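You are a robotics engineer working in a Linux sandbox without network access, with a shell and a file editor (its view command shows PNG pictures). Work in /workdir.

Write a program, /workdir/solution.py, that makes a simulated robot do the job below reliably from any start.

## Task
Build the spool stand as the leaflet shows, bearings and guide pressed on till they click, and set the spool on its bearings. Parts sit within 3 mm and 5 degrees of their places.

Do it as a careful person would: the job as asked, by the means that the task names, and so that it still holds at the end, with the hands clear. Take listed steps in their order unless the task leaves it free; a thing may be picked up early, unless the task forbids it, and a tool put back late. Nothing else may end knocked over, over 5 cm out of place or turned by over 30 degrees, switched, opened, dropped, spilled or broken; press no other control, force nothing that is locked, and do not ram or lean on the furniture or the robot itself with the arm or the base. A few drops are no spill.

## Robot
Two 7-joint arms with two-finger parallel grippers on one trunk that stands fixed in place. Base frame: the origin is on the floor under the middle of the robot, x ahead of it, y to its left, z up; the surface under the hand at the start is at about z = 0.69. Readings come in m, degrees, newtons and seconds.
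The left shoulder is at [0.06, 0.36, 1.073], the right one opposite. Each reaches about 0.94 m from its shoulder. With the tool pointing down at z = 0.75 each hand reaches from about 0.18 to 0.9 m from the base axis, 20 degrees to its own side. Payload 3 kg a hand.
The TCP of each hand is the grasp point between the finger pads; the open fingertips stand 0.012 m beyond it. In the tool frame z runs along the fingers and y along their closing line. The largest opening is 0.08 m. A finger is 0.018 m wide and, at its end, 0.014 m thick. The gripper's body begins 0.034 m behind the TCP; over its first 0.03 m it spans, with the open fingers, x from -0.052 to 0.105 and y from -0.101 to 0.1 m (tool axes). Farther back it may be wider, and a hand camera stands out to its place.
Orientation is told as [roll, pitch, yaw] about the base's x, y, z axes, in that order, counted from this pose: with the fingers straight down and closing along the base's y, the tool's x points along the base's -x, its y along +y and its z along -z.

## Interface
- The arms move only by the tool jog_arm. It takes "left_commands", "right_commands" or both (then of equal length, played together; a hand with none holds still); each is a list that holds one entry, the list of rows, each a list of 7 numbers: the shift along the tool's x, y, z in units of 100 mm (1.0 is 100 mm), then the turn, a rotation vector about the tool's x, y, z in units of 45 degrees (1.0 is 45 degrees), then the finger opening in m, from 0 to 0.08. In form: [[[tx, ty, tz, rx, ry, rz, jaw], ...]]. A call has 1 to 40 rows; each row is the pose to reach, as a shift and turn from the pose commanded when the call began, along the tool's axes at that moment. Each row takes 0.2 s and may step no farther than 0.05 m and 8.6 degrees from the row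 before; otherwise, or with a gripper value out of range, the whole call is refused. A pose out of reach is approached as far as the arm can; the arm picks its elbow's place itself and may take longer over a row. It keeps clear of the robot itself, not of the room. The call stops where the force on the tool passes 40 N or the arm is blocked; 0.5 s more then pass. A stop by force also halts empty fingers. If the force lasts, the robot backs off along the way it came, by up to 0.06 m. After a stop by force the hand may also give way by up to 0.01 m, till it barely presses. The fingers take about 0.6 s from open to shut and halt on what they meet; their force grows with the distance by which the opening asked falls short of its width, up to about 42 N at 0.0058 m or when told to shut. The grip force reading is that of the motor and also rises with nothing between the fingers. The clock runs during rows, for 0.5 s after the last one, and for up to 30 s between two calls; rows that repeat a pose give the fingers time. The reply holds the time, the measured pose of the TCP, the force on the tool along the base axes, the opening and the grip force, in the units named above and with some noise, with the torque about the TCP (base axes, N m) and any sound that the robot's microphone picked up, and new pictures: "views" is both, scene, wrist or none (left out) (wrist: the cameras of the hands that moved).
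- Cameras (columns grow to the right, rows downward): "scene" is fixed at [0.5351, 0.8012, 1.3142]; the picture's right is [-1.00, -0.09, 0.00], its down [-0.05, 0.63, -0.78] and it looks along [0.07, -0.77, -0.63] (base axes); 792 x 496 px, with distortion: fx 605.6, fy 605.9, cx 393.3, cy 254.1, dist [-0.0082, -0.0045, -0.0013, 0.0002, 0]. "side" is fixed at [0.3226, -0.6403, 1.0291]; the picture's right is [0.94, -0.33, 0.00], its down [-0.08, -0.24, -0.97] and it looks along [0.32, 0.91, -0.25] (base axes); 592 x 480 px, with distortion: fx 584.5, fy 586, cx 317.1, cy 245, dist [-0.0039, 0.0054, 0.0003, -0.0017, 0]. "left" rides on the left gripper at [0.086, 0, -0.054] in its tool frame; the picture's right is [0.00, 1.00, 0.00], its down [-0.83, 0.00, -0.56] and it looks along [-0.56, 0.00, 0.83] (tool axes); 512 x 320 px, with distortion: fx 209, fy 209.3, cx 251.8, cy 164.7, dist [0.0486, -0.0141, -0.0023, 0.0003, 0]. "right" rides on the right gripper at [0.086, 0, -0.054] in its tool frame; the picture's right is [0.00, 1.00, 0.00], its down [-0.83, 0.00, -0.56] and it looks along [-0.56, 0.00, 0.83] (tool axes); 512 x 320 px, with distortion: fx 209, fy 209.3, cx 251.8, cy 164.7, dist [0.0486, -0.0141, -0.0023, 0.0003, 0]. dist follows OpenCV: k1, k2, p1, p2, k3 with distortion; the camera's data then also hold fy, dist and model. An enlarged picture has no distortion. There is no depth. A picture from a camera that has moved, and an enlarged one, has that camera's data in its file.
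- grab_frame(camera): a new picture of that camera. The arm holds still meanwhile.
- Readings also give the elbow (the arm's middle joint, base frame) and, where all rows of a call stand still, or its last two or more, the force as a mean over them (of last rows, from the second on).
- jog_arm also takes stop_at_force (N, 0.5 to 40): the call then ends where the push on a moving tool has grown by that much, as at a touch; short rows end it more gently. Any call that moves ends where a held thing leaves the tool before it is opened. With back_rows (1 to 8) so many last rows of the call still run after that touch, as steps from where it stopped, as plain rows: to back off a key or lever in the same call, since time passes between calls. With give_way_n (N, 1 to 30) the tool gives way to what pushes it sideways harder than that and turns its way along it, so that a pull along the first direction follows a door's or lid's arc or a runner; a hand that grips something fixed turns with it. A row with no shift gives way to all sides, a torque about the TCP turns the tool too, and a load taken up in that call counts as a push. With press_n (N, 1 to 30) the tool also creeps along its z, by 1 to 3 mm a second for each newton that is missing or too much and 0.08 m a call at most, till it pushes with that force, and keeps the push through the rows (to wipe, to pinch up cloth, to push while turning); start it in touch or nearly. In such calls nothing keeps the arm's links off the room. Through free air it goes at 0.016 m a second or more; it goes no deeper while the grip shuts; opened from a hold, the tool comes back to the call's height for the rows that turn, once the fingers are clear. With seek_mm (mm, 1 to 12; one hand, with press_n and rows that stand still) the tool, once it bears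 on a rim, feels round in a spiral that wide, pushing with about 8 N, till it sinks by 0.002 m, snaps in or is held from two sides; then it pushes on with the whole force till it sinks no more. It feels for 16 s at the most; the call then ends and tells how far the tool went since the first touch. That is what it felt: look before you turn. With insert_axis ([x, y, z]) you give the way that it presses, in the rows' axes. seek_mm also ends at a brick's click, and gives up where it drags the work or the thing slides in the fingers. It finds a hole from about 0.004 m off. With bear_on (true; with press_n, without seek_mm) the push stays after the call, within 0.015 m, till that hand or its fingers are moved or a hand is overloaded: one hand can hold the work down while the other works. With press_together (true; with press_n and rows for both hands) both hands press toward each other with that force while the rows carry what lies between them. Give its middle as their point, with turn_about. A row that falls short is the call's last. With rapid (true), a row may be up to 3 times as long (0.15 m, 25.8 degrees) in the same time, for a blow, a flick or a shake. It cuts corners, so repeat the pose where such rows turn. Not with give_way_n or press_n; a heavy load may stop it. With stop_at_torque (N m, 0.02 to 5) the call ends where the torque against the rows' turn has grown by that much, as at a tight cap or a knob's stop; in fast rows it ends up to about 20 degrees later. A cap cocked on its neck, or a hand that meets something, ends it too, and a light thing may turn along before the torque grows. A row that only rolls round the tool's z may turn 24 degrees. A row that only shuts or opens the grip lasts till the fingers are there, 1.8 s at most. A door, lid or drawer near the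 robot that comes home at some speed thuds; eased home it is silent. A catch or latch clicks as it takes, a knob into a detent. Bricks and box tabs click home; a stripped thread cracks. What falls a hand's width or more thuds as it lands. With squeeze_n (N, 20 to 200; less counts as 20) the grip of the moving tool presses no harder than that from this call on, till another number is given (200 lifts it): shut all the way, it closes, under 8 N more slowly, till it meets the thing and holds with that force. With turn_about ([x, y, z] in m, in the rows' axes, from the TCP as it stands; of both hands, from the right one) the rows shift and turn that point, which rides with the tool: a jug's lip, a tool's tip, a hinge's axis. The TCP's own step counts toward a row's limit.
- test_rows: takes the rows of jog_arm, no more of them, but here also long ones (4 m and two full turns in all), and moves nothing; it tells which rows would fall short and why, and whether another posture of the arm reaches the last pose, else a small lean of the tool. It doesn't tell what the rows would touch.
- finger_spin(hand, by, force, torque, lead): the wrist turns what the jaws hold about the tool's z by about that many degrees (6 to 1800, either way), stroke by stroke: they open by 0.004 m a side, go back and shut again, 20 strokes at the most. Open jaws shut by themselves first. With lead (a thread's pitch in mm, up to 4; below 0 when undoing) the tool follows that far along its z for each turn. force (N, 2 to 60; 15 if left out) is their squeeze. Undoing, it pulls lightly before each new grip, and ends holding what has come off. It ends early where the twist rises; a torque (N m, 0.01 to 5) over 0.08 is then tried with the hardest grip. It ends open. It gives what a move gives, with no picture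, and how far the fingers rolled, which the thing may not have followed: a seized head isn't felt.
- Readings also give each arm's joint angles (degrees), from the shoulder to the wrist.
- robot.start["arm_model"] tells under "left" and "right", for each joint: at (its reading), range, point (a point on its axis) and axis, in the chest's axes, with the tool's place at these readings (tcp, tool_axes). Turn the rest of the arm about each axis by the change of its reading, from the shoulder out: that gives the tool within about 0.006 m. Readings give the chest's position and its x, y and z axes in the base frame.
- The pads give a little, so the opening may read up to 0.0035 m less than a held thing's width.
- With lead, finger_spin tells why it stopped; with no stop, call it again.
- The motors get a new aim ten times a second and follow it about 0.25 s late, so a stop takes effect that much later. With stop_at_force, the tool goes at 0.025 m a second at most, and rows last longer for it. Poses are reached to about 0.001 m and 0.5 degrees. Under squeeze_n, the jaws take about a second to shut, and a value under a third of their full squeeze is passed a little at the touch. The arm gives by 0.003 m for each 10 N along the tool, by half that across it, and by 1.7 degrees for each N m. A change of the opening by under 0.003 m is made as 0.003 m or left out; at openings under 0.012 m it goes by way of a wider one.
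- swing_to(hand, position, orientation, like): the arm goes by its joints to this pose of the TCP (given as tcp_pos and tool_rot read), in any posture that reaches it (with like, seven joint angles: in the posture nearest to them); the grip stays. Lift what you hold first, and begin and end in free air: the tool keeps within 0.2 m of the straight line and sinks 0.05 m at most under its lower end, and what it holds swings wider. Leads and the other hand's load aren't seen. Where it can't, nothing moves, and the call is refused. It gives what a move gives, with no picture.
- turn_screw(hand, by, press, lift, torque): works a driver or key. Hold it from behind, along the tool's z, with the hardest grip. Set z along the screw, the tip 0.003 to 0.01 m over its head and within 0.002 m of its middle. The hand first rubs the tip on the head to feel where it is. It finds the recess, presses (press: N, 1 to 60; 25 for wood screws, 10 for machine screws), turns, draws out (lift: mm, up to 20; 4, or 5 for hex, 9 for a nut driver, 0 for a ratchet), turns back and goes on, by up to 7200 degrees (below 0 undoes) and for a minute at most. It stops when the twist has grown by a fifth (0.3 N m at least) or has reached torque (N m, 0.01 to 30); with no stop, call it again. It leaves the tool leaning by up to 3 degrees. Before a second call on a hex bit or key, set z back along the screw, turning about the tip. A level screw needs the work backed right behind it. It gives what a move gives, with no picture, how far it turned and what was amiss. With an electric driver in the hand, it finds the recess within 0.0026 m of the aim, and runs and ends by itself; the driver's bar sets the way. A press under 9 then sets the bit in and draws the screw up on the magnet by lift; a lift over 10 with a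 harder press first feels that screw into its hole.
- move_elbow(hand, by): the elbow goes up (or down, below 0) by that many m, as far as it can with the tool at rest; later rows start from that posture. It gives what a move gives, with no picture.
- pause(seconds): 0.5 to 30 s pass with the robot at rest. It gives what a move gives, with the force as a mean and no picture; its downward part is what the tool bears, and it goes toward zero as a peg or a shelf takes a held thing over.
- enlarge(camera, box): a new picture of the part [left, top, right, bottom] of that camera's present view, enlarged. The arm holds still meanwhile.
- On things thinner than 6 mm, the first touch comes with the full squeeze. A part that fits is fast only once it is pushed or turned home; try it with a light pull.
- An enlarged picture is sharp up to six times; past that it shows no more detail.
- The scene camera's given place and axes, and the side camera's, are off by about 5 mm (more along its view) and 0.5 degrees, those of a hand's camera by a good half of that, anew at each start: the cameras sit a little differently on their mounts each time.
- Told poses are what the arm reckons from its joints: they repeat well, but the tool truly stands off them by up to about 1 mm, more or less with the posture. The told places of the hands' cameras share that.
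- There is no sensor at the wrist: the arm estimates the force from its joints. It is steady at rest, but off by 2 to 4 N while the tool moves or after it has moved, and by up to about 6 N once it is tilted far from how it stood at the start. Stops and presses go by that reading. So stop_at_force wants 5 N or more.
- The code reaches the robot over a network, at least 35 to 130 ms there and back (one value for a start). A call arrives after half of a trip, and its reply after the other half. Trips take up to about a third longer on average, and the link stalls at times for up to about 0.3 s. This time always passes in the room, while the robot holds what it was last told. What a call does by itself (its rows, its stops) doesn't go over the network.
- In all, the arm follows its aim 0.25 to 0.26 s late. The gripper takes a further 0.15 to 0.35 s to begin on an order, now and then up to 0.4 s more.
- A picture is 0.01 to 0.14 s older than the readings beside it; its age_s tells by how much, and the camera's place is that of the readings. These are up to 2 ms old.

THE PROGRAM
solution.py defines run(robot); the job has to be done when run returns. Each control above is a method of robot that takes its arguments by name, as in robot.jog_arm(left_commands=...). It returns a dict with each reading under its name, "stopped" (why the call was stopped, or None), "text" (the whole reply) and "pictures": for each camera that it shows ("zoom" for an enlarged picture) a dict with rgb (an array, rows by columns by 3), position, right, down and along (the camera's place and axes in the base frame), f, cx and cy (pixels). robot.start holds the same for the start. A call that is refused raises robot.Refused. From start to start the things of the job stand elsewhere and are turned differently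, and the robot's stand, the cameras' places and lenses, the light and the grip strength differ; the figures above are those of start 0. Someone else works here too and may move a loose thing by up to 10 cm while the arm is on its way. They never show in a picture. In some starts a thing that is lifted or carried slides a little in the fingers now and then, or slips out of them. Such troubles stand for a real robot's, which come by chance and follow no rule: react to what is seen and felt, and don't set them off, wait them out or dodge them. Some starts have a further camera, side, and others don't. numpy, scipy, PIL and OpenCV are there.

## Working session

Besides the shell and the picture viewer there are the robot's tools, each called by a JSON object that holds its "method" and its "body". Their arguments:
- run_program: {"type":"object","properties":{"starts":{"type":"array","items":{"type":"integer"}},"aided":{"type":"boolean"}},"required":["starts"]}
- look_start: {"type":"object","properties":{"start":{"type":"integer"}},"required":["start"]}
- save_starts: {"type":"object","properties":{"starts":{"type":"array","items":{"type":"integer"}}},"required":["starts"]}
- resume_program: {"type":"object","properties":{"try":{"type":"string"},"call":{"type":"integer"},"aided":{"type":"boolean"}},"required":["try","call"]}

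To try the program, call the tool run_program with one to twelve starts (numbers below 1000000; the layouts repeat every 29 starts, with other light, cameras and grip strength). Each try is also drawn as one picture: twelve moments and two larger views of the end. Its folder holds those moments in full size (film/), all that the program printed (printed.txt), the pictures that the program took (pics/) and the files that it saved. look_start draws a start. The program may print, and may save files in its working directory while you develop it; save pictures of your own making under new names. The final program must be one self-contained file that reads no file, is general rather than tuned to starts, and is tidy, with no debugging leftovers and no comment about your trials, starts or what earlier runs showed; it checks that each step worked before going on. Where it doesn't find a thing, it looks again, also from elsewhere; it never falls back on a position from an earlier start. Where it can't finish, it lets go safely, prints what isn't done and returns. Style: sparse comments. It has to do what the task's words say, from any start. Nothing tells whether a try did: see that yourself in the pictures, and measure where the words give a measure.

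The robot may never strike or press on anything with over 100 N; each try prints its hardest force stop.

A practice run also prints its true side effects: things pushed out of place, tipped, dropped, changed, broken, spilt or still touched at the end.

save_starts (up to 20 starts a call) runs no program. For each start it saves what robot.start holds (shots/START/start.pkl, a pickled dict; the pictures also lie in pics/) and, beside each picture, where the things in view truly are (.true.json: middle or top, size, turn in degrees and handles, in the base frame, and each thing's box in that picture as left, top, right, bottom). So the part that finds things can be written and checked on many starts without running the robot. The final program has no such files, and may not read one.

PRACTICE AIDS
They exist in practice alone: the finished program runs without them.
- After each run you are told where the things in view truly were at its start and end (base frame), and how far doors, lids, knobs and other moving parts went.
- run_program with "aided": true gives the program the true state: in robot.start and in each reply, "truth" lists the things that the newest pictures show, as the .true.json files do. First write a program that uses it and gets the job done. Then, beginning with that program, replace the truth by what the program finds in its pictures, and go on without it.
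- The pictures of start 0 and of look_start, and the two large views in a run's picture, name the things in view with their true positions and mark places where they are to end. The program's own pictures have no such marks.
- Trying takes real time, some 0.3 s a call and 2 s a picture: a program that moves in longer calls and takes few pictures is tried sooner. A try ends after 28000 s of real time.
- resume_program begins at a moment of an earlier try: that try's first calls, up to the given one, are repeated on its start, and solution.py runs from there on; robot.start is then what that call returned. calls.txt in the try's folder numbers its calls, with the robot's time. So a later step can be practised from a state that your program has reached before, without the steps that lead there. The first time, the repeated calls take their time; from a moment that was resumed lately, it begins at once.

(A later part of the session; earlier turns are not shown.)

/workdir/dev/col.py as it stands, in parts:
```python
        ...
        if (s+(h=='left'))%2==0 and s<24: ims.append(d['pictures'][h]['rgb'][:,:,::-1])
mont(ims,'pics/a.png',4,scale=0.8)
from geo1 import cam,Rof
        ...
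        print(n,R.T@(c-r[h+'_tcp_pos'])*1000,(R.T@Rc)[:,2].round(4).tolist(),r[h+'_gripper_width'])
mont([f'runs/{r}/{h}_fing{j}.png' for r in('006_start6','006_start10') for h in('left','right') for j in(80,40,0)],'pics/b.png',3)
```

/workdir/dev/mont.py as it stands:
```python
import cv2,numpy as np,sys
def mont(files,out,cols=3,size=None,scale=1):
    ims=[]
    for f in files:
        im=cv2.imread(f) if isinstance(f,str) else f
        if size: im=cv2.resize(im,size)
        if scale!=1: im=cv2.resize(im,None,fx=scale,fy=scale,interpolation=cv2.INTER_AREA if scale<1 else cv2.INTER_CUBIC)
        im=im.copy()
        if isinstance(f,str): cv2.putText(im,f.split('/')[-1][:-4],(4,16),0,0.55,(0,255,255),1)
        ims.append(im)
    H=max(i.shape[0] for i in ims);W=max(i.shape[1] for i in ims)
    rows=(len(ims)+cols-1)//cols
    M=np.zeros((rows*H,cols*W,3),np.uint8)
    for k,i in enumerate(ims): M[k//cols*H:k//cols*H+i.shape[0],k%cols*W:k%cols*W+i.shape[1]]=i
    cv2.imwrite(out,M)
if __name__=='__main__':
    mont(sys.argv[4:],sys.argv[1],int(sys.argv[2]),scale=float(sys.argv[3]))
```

```bash
cd /workdir; mkdir -p src; cat > src/a_geom.py <<'E'
import itertools

import cv2
import numpy as np
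from scipy.ndimage import gaussian_filter1d
from scipy.optimize import least_squares
from scipy.spatial.transform import Rotation

MM = 0.001
UP = np.array([0.0, 0.0, 1.0])


class Trouble(Exception):
    """A step did not work; the caller may look again and retry."""


# ---------------------------------------------------------------- poses (4 x 4)

def pose(rot=None, pos=(0, 0, 0)):
    out = np.eye(4)
    if rot is not None:
        out[:3, :3] = rot
    out[:3, 3] = pos
    return out


def shift(x, y, z):
    return pose(None, (x, y, z))


def turn(axis, degrees):
    axis = np.eye(3)["xyz".index(axis)] if isinstance(axis, str) else unit(axis)
    return pose(Rotation.from_rotvec(axis * np.radians(degrees)).as_matrix())


def twist(x):
    return pose(Rotation.from_rotvec(x[3:]).as_matrix(), x[:3])


def untwist(p):
    return np.r_[p[:3, 3], Rotation.from_matrix(p[:3, :3]).as_rotvec()]


def inv(p):
    return pose(p[:3, :3].T, -p[:3, :3].T @ p[:3, 3])


def put(p, points):
    return np.asarray(points) @ p[:3, :3].T + p[:3, 3]


def unit(v):
    v = np.asarray(v, float)
    return v / np.maximum(np.linalg.norm(v, axis=-1, keepdims=True), 1e-12)


def heading(degrees):
    return np.array([np.cos(np.radians(degrees)), np.sin(np.radians(degrees)), 0.0])


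def bearing_of(v):
    return float(np.degrees(np.arctan2(v[1], v[0])))


def wrap(degrees):
    return (degrees + 180) % 360 - 180


def flat(x, y, z, yaw):
    return shift(x, y, z) @ turn("z", yaw)


def raised(p, height):
    return shift(0, 0, height) @ p


def apart(a, b):
    d = untwist(inv(a) @ b)
    return float(np.linalg.norm(d[:3])), float(np.degrees(np.linalg.norm(d[3:])))


def between(a, b, t):
    rot = a[:3, :3] @ twist(untwist(inv(a) @ b) * t)[:3, :3]
    return pose(rot, a[:3, 3] * (1 - t) + b[:3, 3] * t)


DOWN = pose(np.diag([-1.0, 1.0, -1.0]))
FLIP = turn("z", 180)
CAMERA = pose(np.array([[0, -0.8273, -0.5617], [1, 0, 0], [0, -0.5617, 0.8273]]), (0.086, 0, -0.054))
CAMERA[:3, :3] = Rotation.from_matrix(CAMERA[:3, :3]).as_matrix()

E
cat > src/b_vision.py <<'E'
# ---------------------------------------------------------------- pictures and edge fitting

def tint(rgb, name):
    """How strongly pixels show a part's colour: about 0 on the table, 1 on the part."""
    r, g, b = (rgb[..., k] + 6.0 for k in range(3))
    if name == "orange":
        return np.minimum((r - g) / (r + g) / 0.26, (r - b) / (r + b) / 0.40)
    if name == "blue":
        return np.minimum((b - r) / (b + r) / 0.30, (b - g) / (b + g) / 0.14)
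    if name == "teal":
        return np.minimum((g - r) / (g + r) / 0.30, (b - r) / (b + r) / 0.28)
    if name == "purple":
        return np.minimum((r - g) / (r + g) / 0.16, (b - g) / (b + g) / 0.24)
    raise ValueError(name)


class Picture:
    """An undistorted, white-balanced picture from a hand's camera."""

    def __init__(self, raw, hand, mount, white=(1, 1, 1), jaw=0.08):
        self.rgb = (raw["rgb"] / np.asarray(white)).astype(np.float32)
        self.f, self.centre = raw["f"], np.array([raw["cx"], raw["cy"]])
        self.size = np.array(self.rgb.shape[1::-1])
        self.hand, self.mount, self.jaw = hand, mount, jaw

    @property
    def camera(self):
        return self.hand @ self.mount

    def project(self, points):
        q = put(inv(self.camera), points)
        return q[..., :2] / np.maximum(q[..., 2:], 1e-3) * self.f + self.centre

    def ray(self, uv):
        d = (np.asarray(uv, float) - self.centre) / self.f
        return unit(np.concatenate([d, np.ones_like(d[..., :1])], -1)) @ self.camera[:3, :3].T

    def on_level(self, uv, z):
        eye, d = self.camera[:3, 3], self.ray(uv)
        return eye + d * (z - eye[2]) / d[..., 2:]

    def sample(self, uv, image=None):
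        uv = np.asarray(uv, np.float32)
        return cv2.remap(self.rgb if image is None else image, uv[..., 0], uv[..., 1], cv2.INTER_LINEAR,
                         borderMode=cv2.BORDER_REPLICATE)

    def inside(self, uv, margin=4):
        return ((uv > margin) & (uv < self.size - 1 - margin)).all(-1)

    def fingers(self):
        mask = np.zeros(self.rgb.shape[:2], np.uint8)
        for side in (-1, 1):
            for z0, z1, y0, y1 in ((-0.008, 0.013, -0.001, 0.016), (-0.035, -0.006, 0.007, 0.029)):
                box = [(x, side * (self.jaw / 2 + y), z) for x in (-0.011, 0.011) for y in (y0, y1) for z in (z0, z1)]
                hull = cv2.convexHull(self.project(put(self.hand, box)).clip(-9e3, 9e3).astype(np.int32))
                cv2.fillConvexPoly(mask, hull, 1)
        return mask


class Shape:
    """Sample points on a part's edges, each with the normals of the two faces that meet there.

    Kinds: OUTLINE counts only as a silhouette of the part's colour; STEP is bright inside and
    darker outside; PLAIN is any edge on a face that looks at the camera."""
    OUTLINE, STEP, PLAIN = range(3)

    def __init__(self, colour=None):
        self.colour, self.rows, self.tubes = colour, [], []

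    def line(self, a, b, face, other, kind, step):
        a, b = np.asarray(a, float), np.asarray(b, float)
        n = max(1, int(round(np.linalg.norm(b - a) / step)))
        for t in (np.arange(n) + 0.5) / n:
            self.rows.append(np.r_[a + (b - a) * t, unit(b - a), face, other, kind])

    def loop(self, corners, z, face, kind, step, at=np.eye(4), outward=1):
        rot = at[:3, :3]
        for a, b in zip(corners, np.roll(corners, -1, 0)):
            d = unit(np.subtract(b, a)) * outward
            self.line(put(at, [*a, z]), put(at, [*b, z]), rot @ [0, 0, face], rot @ [d[1], -d[0], 0], kind, step)

    def prism(self, corners, z0, z1, step, at=np.eye(4)):
        self.loop(corners, z1, 1, self.OUTLINE, step, at)
        self.loop(corners, z0, -1, self.OUTLINE, step, at)

    def ring(self, radius, z, face, kind, n, at=np.eye(4)):
        for a in np.arange(n) * 360 / n:
            out, rot = heading(a), at[:3, :3]
            self.rows.append(np.r_[put(at, out * radius + UP * z), rot @ heading(a + 90), rot @ UP * face, rot @ out, kind])

    def seen_from(self, eye):
        rows = np.array(self.rows)
        point, along, face, other, kind = rows[:, :3], rows[:, 3:6], rows[:, 6:9], rows[:, 9:12], rows[:, 12]
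        view = unit(eye - point)
        a, b = (view * face).sum(1), (view * other).sum(1)
        show = np.where(kind == self.OUTLINE, (a * b < 0) & (np.minimum(abs(a), abs(b)) > 0.015), a > 0.1)
        out = np.where((kind == self.OUTLINE)[:, None], face + other, other)
        return point[show], along[show], out[show], kind[show]


def find_edges(picture, shape, at, reach):
    """Image edges within reach (m) of the shape's own: model points, pixels, normals, and how many were due."""
    point, along, out, kind = shape.seen_from(put(inv(at), picture.camera[:3, 3]))
    uv = picture.project(put(at, point))
    keep = picture.inside(uv, 5)
    if shape.colour != "fingers" and keep.any():
        keep &= picture.sample(uv[None], picture.fingers())[0] == 0
    point, along, out, kind, uv = (a[keep] for a in (point, along, out, kind, uv))
    if not len(point):
        return point, uv, uv, 0
    tangent = unit(picture.project(put(at, point + along * 1e-4)) - uv)
    normal = tangent[:, ::-1] * [-1, 1]
    normal *= np.where(((picture.project(put(at, point + out * 1e-4)) - uv) * normal).sum(1) < 0, -1, 1)[:, None]
    span = np.maximum(reach * picture.f / np.linalg.norm(put(at, point) - picture.camera[:3, 3], axis=1), 1.5)
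    s = np.arange(-np.ceil(span.max()) - 4, np.ceil(span.max()) + 4.1, 0.5)
    line = uv[:, None] + s[None, :, None] * normal[:, None]
    profile = sum(picture.sample(line + k * tangent[:, None]) for k in (-2, -1, 0, 1, 2)) / 5
    slope = gaussian_filter1d(profile, 1.8, axis=1, order=1) * 2
    smooth = gaussian_filter1d(profile, 1.5, axis=1)
    inner, outer = np.roll(smooth, 5, 1), np.roll(smooth, -5, 1)
    strength = np.linalg.norm(slope, axis=-1)
    good = strength > 0.03 * np.linalg.norm(smooth, axis=-1) + 1.0
    if shape.colour not in (None, "fingers"):
        mine, theirs = tint(inner, shape.colour), tint(outer, shape.colour)
        good &= np.where((kind == Shape.PLAIN)[:, None], True, mine > 0.55)
        good &= np.where((kind == Shape.OUTLINE)[:, None], theirs < mine - 0.35, True)
    good &= np.where((kind == Shape.STEP)[:, None], outer.sum(-1) < 0.8 * inner.sum(-1), True)
    good &= (strength >= np.roll(strength, 1, 1)) & (strength >= np.roll(strength, -1, 1)) & (abs(s) <= span[:, None])
    score = good * strength * np.exp(-0.5 * (s / span[:, None]) ** 2)
    i, rows = score.argmax(1).clip(1, len(s) - 2), np.arange(len(point))
    lo, mid, hi = strength[rows, i - 1], strength[rows, i], strength[rows, i + 1]
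    offset = s[i] + 0.25 * (lo - hi) / np.minimum(lo - 2 * mid + hi, -1e-6)
    ok = score[rows, i] > 0
    return point[ok], (uv + offset[:, None] * normal)[ok], normal[ok], len(point)


def misfit(picture, at, edges):
    point, pixel, normal, _ = edges
    return ((picture.project(put(at, point)) - pixel) * normal).sum(1)


def fit(pictures, shape, guess, slack, reach):
    """The part's pose from its edges, and the share of them that agree.

    slack: how far each of the guess's own six freedoms may be off (m, degrees; 0 holds it)."""
    slack = np.r_[slack[:3], np.radians(slack[3:])]
    free, x = slack > 0, np.zeros(6)
    for step in (reach, reach, reach / 2, reach / 4, min(reach / 4, 0.6 * MM), min(reach / 4, 0.5 * MM)):
        found = [find_edges(p, shape, guess @ twist(x), step) for p in pictures]
        if sum(len(e[0]) for e in found) < 8:
            return guess, 0.0

        def residuals(y):
            x[free] = y * slack[free]
            at = guess @ twist(x)
            return np.concatenate([misfit(p, at, e) for p, e in zip(pictures, found)])

        soft = max(0.5, 0.25 * step * pictures[0].f / np.linalg.norm(guess[:3, 3] - pictures[0].camera[:3, 3]))
        solved = least_squares(lambda y: np.r_[np.arcsinh(residuals(y) / soft) * soft, y * 0.7], x[free] / slack[free],
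                               loss="cauchy", f_scale=2 * soft, max_nfev=12)
        left = residuals(solved.x)
    return guess @ twist(x), float((abs(left) < 1.0).sum() / max(sum(e[3] for e in found), 1))


def box(x0, x1, y0, y1):
    return np.array([(x0, y0), (x1, y0), (x1, y1), (x0, y1)])


# ---------------------------------------------------------------- the parts
# Base: origin in the middle of its top, x toward the guide's socket.
# Frame: origin in the middle of its foot, half-way through the plate; y to the lobes, z along the pins.
# Bearing: origin in the middle of its upper face. Guide: origin at its foot, x through the eye.
# Spool: origin in its middle, z along its axis.

BASE_HEIGHT, BASE_OUTLINE = 0.016, box(-0.084, 0.084, -0.043, 0.043)
SLOT_X, SLOT_Y, SLOT_DEPTH, SOCKET_X = -0.012, 0.0285, 0.010, 0.070
PLATE, PIN_X, PIN_Y, PIN_TOP, BEARING_TOP = 0.008, 0.042, 0.028, 0.0135, 0.0118
LOBE = [(0.042 + 0.018 * np.cos(a), 0.032 + 0.018 * np.sin(a)) for a in np.radians(np.arange(0, 151, 15))]
FRAME_OUTLINE = np.array([(-0.06, 0), (0.06, 0), *LOBE, (0.014, 0.02), (-0.014, 0.02), *[(-x, y) for x, y in LOBE[::-1]]])
BASE_HOLES = [box(SLOT_X - 0.0603, SLOT_X + 0.0603, y - 0.0042, y + 0.0042) for y in (SLOT_Y, -SLOT_Y)]
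BASE_HOLES.append(box(SOCKET_X - 0.0052, SOCKET_X + 0.0052, -0.0052, 0.0052))


def base_shape():
    shape = Shape("blue")
    shape.prism(BASE_OUTLINE, -0.014, 0, 0.004)
    for hole in BASE_HOLES:
        shape.loop(hole, 0, 1, Shape.STEP, 0.004, outward=-1)
    return shape


def frame_shape():
    shape = Shape("orange")
    shape.prism(FRAME_OUTLINE, -PLATE / 2, PLATE / 2, 0.003)
    return shape


BASE, FRAME = base_shape(), frame_shape()
E
cat > dev/cal1.py <<'E'
import sys,pickle
exec(open('src/a_geom.py').read()+open('src/b_vision.py').read())
np.set_printoptions(precision=2,suppress=True,linewidth=170)
def told(p): return pose(Rotation.from_matrix(np.stack([p['right'],p['down'],p['along']],1)).as_matrix(),p['position'])
def pic(p,mode,mount=CAMERA):
    hand=told(p)@inv(CAMERA); h=p['cam']
    if mode=='tcp': hand[:3,3]=p['read'][h+'_tcp_pos']
    return Picture(p,hand,mount,(1.08,1,0.92),p['read'][h+'_gripper_width'])
def ba(pics,at,sig):
    x=np.zeros(10+3*len(pics)); h0=[p.hand.copy() for p in pics]
    def setx(x):
        for i,p in enumerate(pics): p.mount=twist(np.r_[x[:3],0,0,0])@CAMERA@twist(np.r_[0,0,0,x[3:6]]); p.hand=shift(*x[10+3*i:13+3*i])@h0[i]
        return at@twist(np.r_[x[6:9],0,0,x[9]])
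    for reach in(0.007,0.005,0.003,0.001,0.0006):
        A=setx(x); F=[find_edges(p,BASE,A,reach) for p in pics]
        def res(x):
            A=setx(x); return np.concatenate([misfit(p,A,e) for p,e in zip(pics,F)]+[x[10:]/sig*0.5,x[:3]/0.003*.5,x[3:6]/0.005*.5,[(x[8])/0.0003*0.5]])
        x=least_squares(res,x,loss='soft_l1',f_scale=0.5,x_scale=1e-3,max_nfev=15).x
    A=setx(x)
    return x,A,np.median(abs(res(x)))
if __name__=='__main__':
  M={}
  for run in('006_start6','006_start10'):
    O=pickle.load(open(f'runs/{run}/out.pkl','rb')); t=[t for t in O['T'] if 'base' in t['name']][0]
    at=flat(*t['centre'][:2],0.706,t['yaw'])
    for h in('left','right'):
        for mode in('cam','tcp'):
            pics=[pic(O[f'{h}_base{i}'],mode) for i in range(6)]
            x,A,m=ba(pics,at,0.0005)
            print(run,h,mode,'mount',x[:3]*1000,np.degrees(x[3:6]),'base',A[:3,3]*1000,round(bearing_of(A[:3,0]),2),'med',m.round(2),'view rms',(x[10:].reshape(-1,3)*1000).std(0))
            M[run,h,mode]=pics[0].mount
  pickle.dump(M,open('dev/mounts.pkl','wb'))
E
python3 dev/cal1.py
```

```text
006_start6 left cam mount [-1.25  0.61  5.09] [-0.2  -0.04 -0.01] base [711.25  26.34 705.99] -171.36 med 0.04 view rms [0.12 0.08 0.14]
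006_start6 left tcp mount [-0.98  0.75  5.48] [-0.2  -0.03 -0.01] base [711.21  27.14 706.01] -171.35 med 0.04 view rms [0.14 0.17 0.16]
006_start6 right cam mount [ 1.48  2.94 -0.66] [0.19 0.3  0.1 ] base [709.88  26.44 706.05] -171.24 med 0.05 view rms [0.21 0.07 0.2 ]
006_start6 right tcp mount [ 1.58  2.9  -1.45] [0.19 0.31 0.09] base [711.01  27.24 706.03] -171.23 med 0.05 view rms [0.12 0.1  0.1 ]
006_start10 left cam mount [ 5.19 -1.11 -3.83] [-0.1  -0.17  0.28] base [734.9   55.54 705.88] 10.09 med 0.08 view rms [0.32 0.16 0.25]
006_start10 left tcp mount [ 5.38 -1.15 -3.3 ] [-0.1  -0.16  0.26] base [735.56  55.81 705.94] 10.12 med 0.08 view rms [0.13 0.16 0.2 ]
006_start10 right cam mount [6.39 2.57 0.16] [-0.54 -0.11  0.03] base [734.47  56.37 706.03] 10.28 med 0.05 view rms [0.1  0.14 0.15]
006_start10 right tcp mount [ 6.46  2.57 -0.5 ] [-0.54 -0.11  0.03] base [735.72  56.01 706.02] 10.29 med 0.05 view rms [0.07 0.15 0.24]
```

View /workdir/pics/b.png

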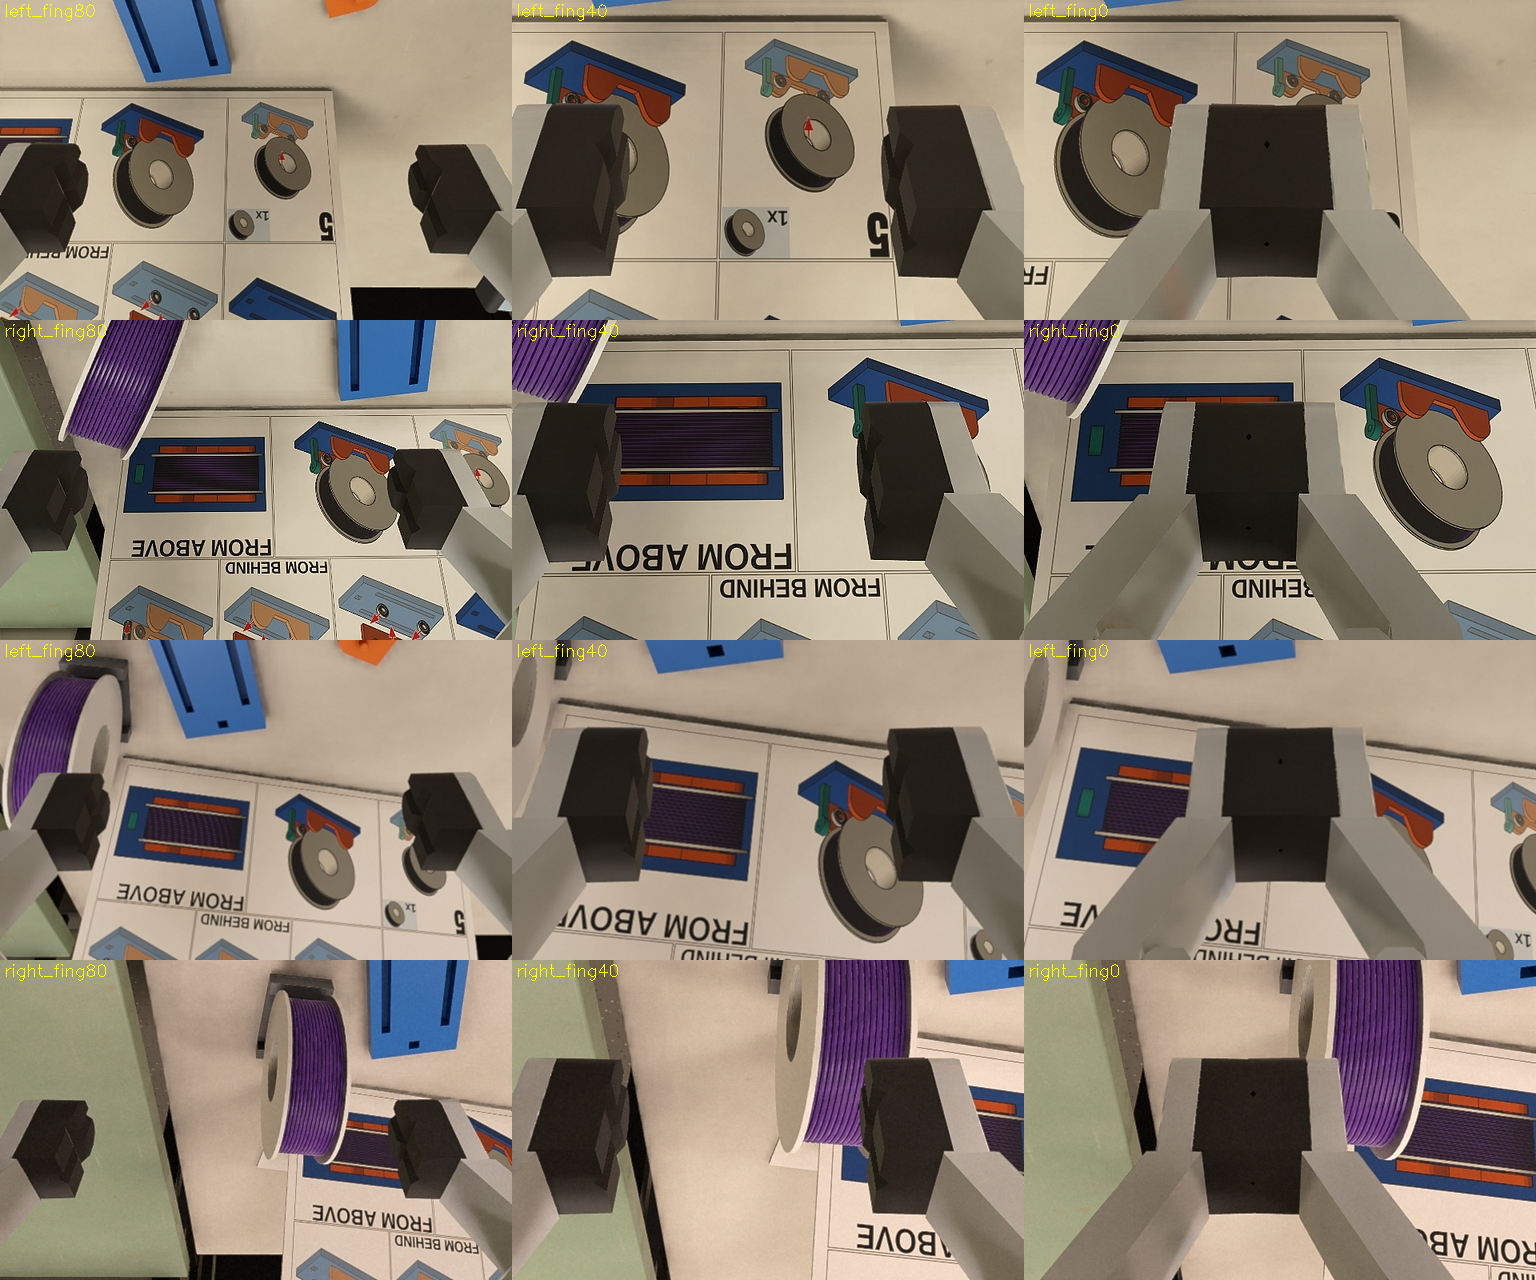

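```bash
cd /workdir; cat > dev/cal2.py <<'E'
from cal1 import *
M=pickle.load(open('dev/mounts.pkl','rb'))
def pads(o,d):
    xf,zt,yb0,yb1,zf=np.array(d)/1000
    S=Shape('fingers'); F=[1,0,-1]
    for s in(-1,1):
        S.line((xf,s*(o/2+0.002),zt),(xf,s*(o/2+0.0068),zt),F,(0,0,1),S.PLAIN,0.0008)
        S.line((xf,s*(o/2+yb0),0.010),(xf,s*(o/2+yb1),-0.005),F,(0,s,0),S.PLAIN,0.002)
        S.line((-xf,s*(o/2+0.002),zf),(-xf,s*(o/2+0.006),zf),F,(-1,0,0),S.PLAIN,0.0008)
    return S
V=[]
for run in('006_start6','006_start10'):
    O=pickle.load(open(f'runs/{run}/out.pkl','rb'))
    for h in('left','right'):
        for j in(80,40,0):
            p=pic(O[f'{h}_fing{j}'],'tcp',M[run,h,'tcp']); V.append((run,h,p))
x=np.r_[8.8,12,7.5,7.5,-6.5,np.zeros(12)]
keys=[(r,h) for r in('006_start6','006_start10') for h in('left','right')]
def setm(x):
    for r,h,p in V: k=keys.index((r,h)); p.mount=shift(*x[5+3*k:8+3*k]/1000)@M[r,h,'tcp']
for reach in(0.002,0.001,0.0005,0.0004):
    setm(x); F=[]
    for r,h,p in V:
        S=pads(p.jaw,x[:5]); e=find_edges(p,S,p.hand,reach); P=np.array(S.rows)[:,:3]
        F.append(([np.argmin(np.linalg.norm(P-q,axis=1)) for q in e[0]],e))
    def res(x,sp=False):
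        setm(x); out=[misfit(p,p.hand,(np.array(pads(p.jaw,x[:5]).rows)[i,:3],*e[1:])) for (r,h,p),(i,e) in zip(V,F)]
        return out if sp else np.concatenate(out+[x[5:]/0.3*0.5])
    x=least_squares(res,x,loss='soft_l1',f_scale=0.3,max_nfev=15).x
    print(x)
print([np.median(abs(r)).round(2) for r in res(x,True)],[len(r) for r in res(x,True)])
ims=[]
for r,h,p in V[:3]+V[9:]:
    im=p.rgb[:,:,::-1].clip(0,255).astype(np.uint8).copy()
    for u in p.project(put(p.hand,np.array(pads(p.jaw,x[:5]).rows)[:,:3])): cv2.circle(im,tuple(np.round(u).astype(int)),1,(0,255,0),-1)
    ims.append(im)
from mont import mont
mont(ims,'pics/a.png',3)
E
python3 dev/cal2.py
```

```text
[ 9.69  9.66  8.28  8.26 -5.1  -0.79 -0.07  0.34 -1.47 -0.05  0.53 -0.16  0.18  0.45  1.22  0.26 -0.69]
[11.26  7.89  8.06  8.09 -4.36 -0.19 -0.17  0.06 -0.52 -0.2  -0.06 -0.02  0.17  0.39  0.33  0.17 -0.34]
[11.6   7.57  8.05  8.05 -4.14 -0.17 -0.18  0.12 -0.14 -0.21 -0.22  0.03  0.2   0.39  0.05  0.14 -0.17]
[11.32  7.45  8.05  8.06 -4.43 -0.7  -0.21  0.19 -0.02 -0.2  -0.41 -0.28  0.21  0.38 -0.28  0.14 -0.2 ]
[np.float64(0.32), np.float64(0.44), np.float64(0.38), np.float64(0.28), np.float64(1.03), np.float64(0.32), np.float64(0.58), np.float64(0.59), np.float64(0.23), np.float64(0.19), np.float64(0.45), np.float64(0.51)] [27, 37, 37, 35, 30, 34, 37, 22, 36, 37, 23, 37]
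```

View /workdir/pics/a.png

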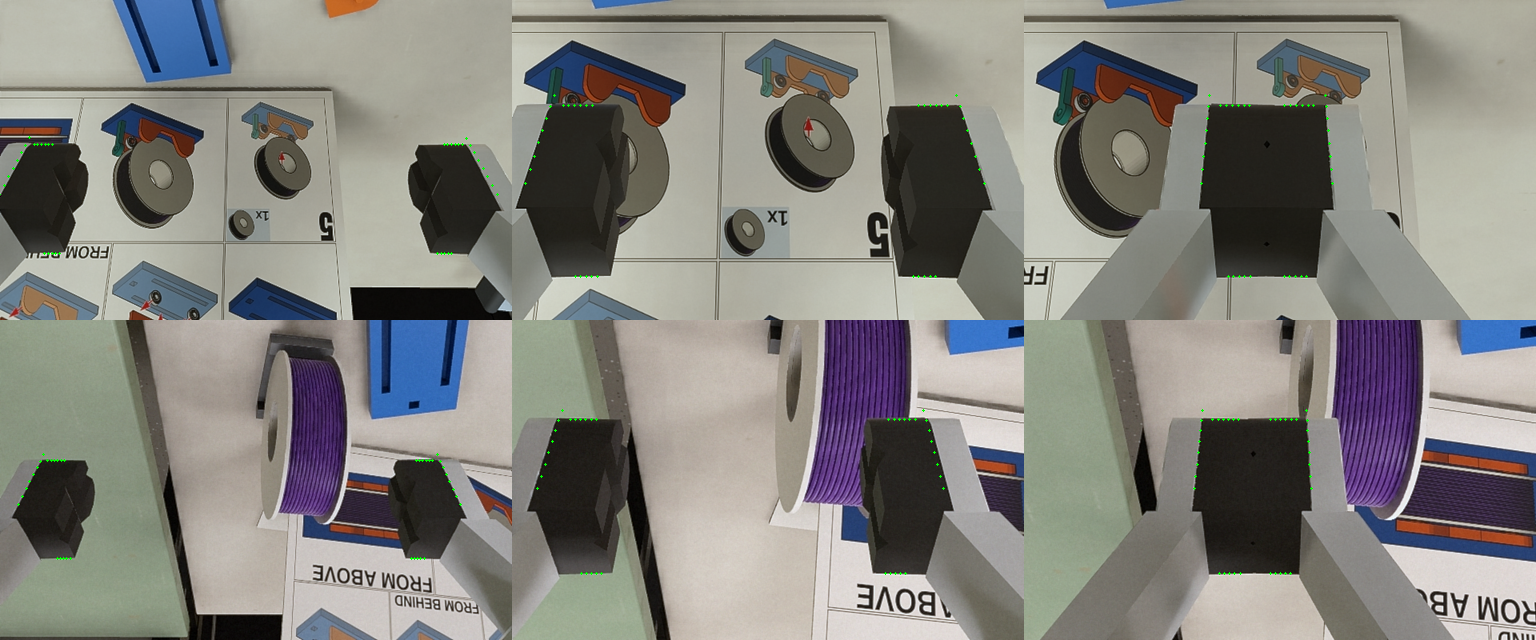

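```bash
cd /workdir; python3 - <<'E'
s=open('dev/cal2.py').read()
s=s.replace("F,(0,0,1),S.PLAIN","F,(0,0,-1),S.STEP").replace("F,(0,s,0),S.PLAIN","F,(0,-s,0),S.STEP").replace("F,(-1,0,0),S.PLAIN","F,(1,0,0),S.STEP")
s=s.replace("(0.002,0.001,0.0005,0.0004)","(0.003,0.003,0.002,0.001,0.0005,0.0004)").replace("0.010),(xf","0.008),(xf").replace("8.8,12,7.5,7.5,-6.5","8.8,10,8,8,-6.5")
open('dev/cal2.py','w').write(s)
E
python3 dev/cal2.py
```

```text
[ 8.8 10.   8.   8.  -6.5 -0.  -0.  -0.  -0.  -0.  -0.  -0.   0.  -0.  -0.   0.  -0. ]
[ 8.8 10.   8.   8.  -6.5 -0.  -0.  -0.  -0.  -0.  -0.  -0.   0.  -0.  -0.   0.  -0. ]
[ 8.8 10.   8.   8.  -6.5 -0.  -0.  -0.  -0.  -0.   0.  -0.  -0.  -0.  -0.   0.  -0. ]
[ 8.8 10.   8.   8.  -6.5 -0.  -0.  -0.  -0.  -0.   0.  -0.  -0.  -0.  -0.   0.  -0. ]
[ 8.8 10.   8.   8.  -6.5  0.   0.   0.   0.   0.   0.   0.  -0.   0.   0.  -0.   0. ]
[ 8.8 10.   8.   8.  -6.5  0.   0.   0.   0.   0.   0.   0.  -0.   0.   0.  -0.   0. ]
[np.float64(1.48), np.float64(2.06), np.float64(1.39), np.float64(0.4), np.float64(1.35), np.float64(1.31), np.float64(1.56), np.float64(nan), np.float64(1.1), np.float64(0.33), np.float64(1.24), np.float64(0.36)] [16, 12, 18, 12, 12, 28, 7, 0, 9, 12, 12, 18]
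numpy/_core/fromnumeric.py:3860: RuntimeWarning: Mean of empty slice.
  return _methods._mean(a, axis=axis, dtype=dtype,
numpy/_core/_methods.py:144: RuntimeWarning: invalid value encountered in scalar divide
  ret = ret.dtype.type(ret / rcount)
```

View /workdir/pics/a.png

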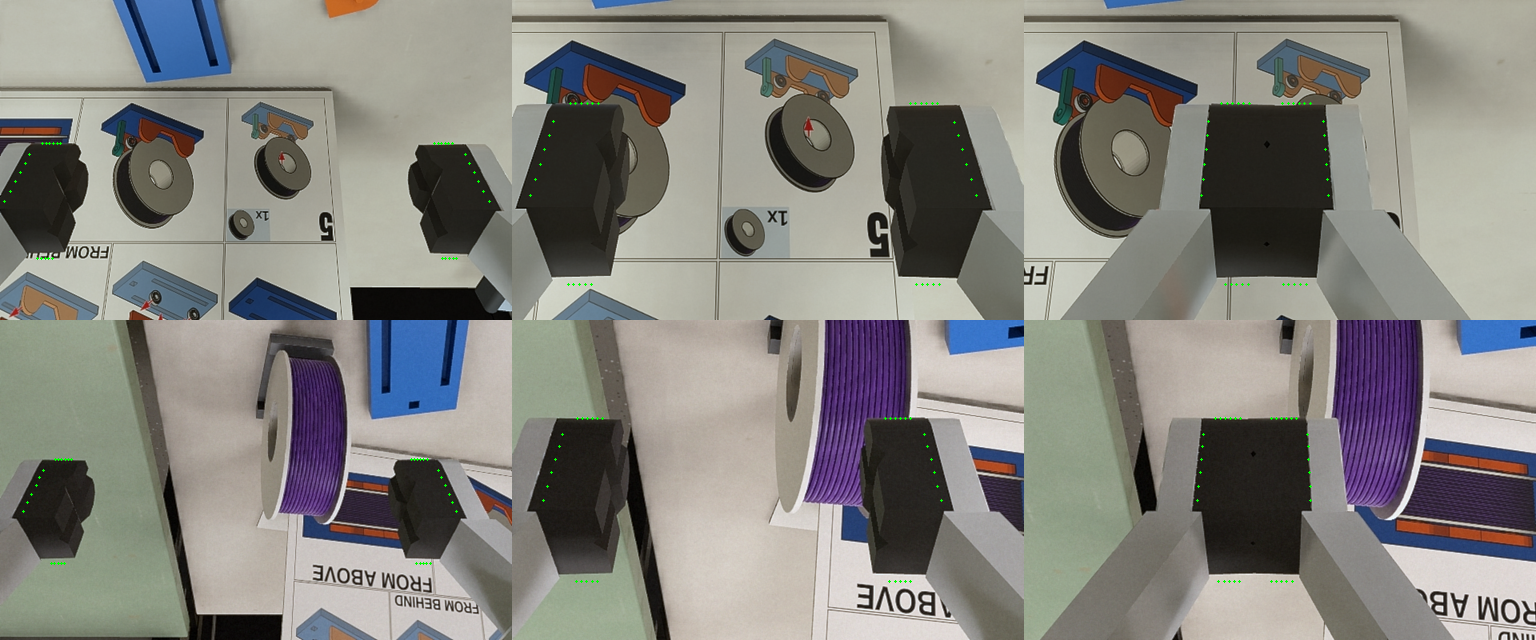

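```bash
cd /workdir; python3 - <<'E'
s=open('dev/cal2.py').read()
s=s.replace("8.8,10,8,8,-6.5","8.8,10,9.6,9.6,-5.5").replace("p=pic(O[f'{h}_fing{j}'],'tcp',M[run,h,'tcp']); V","p=pic(O[f'{h}_fing{j}'],'tcp',M[run,h,'tcp']); p.jaw-=0.0032*(j==0); V")
s=s.replace("o/2+0.002),zt","o/2+0.0035),zt").replace("0.0068","0.0085").replace("(o/2+0.002),zf),(-xf,s*(o/2+0.006)","(o/2+0.0035),zf),(-xf,s*(o/2+0.0075)")
s=s.replace("F.append(([np.argmin(np.linalg.norm(P-q,axis=1)) for q in e[0]],e))","F.append((np.array([np.argmin(np.linalg.norm(P-q,axis=1)) for q in e[0]],int),e))")
s=s.replace("for j in(80,40,0)","for j in(80,40)").replace("V[:3]+V[9:]","V[:3]+V[5:]")
s=s.replace("x=least_squares(res,x,loss='soft_l1',f_scale=0.3,max_nfev=15).x","x=least_squares(res,x,loss='soft_l1',f_scale=0.5,max_nfev=40,diff_step=None).x")
open('dev/cal2.py','w').write(s)
E
python3 dev/cal2.py
```

```text
[ 8.8 10.   9.6  9.6 -5.5  0.  -0.   0.   0.  -0.  -0.   0.   0.   0.  -0.   0.  -0. ]
[ 8.8 10.   9.6  9.6 -5.5  0.  -0.   0.   0.  -0.  -0.   0.   0.   0.  -0.   0.  -0. ]
[ 8.8 10.   9.6  9.6 -5.5  0.  -0.   0.   0.  -0.  -0.   0.   0.   0.  -0.   0.  -0. ]
[ 8.8 10.   9.6  9.6 -5.5  0.  -0.   0.   0.  -0.  -0.   0.   0.   0.  -0.   0.  -0. ]
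[ 8.8 10.   9.6  9.6 -5.5  0.  -0.   0.   0.  -0.  -0.   0.   0.   0.  -0.   0.  -0. ]
[ 8.8 10.   9.6  9.6 -5.5  0.  -0.   0.   0.  -0.  -0.   0.   0.   0.  -0.   0.  -0. ]
[np.float64(0.31), np.float64(0.82), np.float64(0.57), np.float64(1.0), np.float64(1.34), np.float64(1.36), np.float64(0.49), np.float64(0.8)] [32, 34, 33, 31, 17, 12, 34, 34]
```

```bash
cd /workdir; sed -i 's/S.STEP,0.002)/S.STEP,0.0013)/; s/S.STEP,0.0008)/S.STEP,0.001)/g' dev/cal2.py; python3 dev/cal2.py
```

```text
[ 9.1   9.42  9.34  9.33 -5.42  0.01 -0.09 -0.08  0.01 -0.17 -0.21 -0.59  0.24  0.72 -0.29  0.16 -0.02]
[ 9.09  9.42  9.35  9.33 -5.42  0.01 -0.09 -0.09  0.01 -0.17 -0.21 -0.6   0.24  0.73 -0.29  0.16 -0.02]
[ 9.12  9.41  9.34  9.33 -5.39  0.04 -0.09 -0.09  0.04 -0.17 -0.21 -0.57  0.24  0.73 -0.27  0.16 -0.02]
[ 9.18  9.38  9.34  9.33 -5.34  0.1  -0.09 -0.07  0.09 -0.17 -0.23 -0.52  0.24  0.72 -0.22  0.16 -0.03]
[ 9.18  9.38  9.34  9.33 -5.33  0.1  -0.09 -0.07  0.09 -0.17 -0.23 -0.52  0.24  0.72 -0.22  0.16 -0.03]
[ 9.18  9.38  9.34  9.33 -5.33  0.1  -0.09 -0.07  0.09 -0.17 -0.23 -0.52  0.24  0.72 -0.22  0.16 -0.03]
[np.float64(0.2), np.float64(0.17), np.float64(0.19), np.float64(0.18), np.float64(0.37), np.float64(0.3), np.float64(0.12), np.float64(0.11)] [35, 38, 37, 37, 38, 38, 38, 38]
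```

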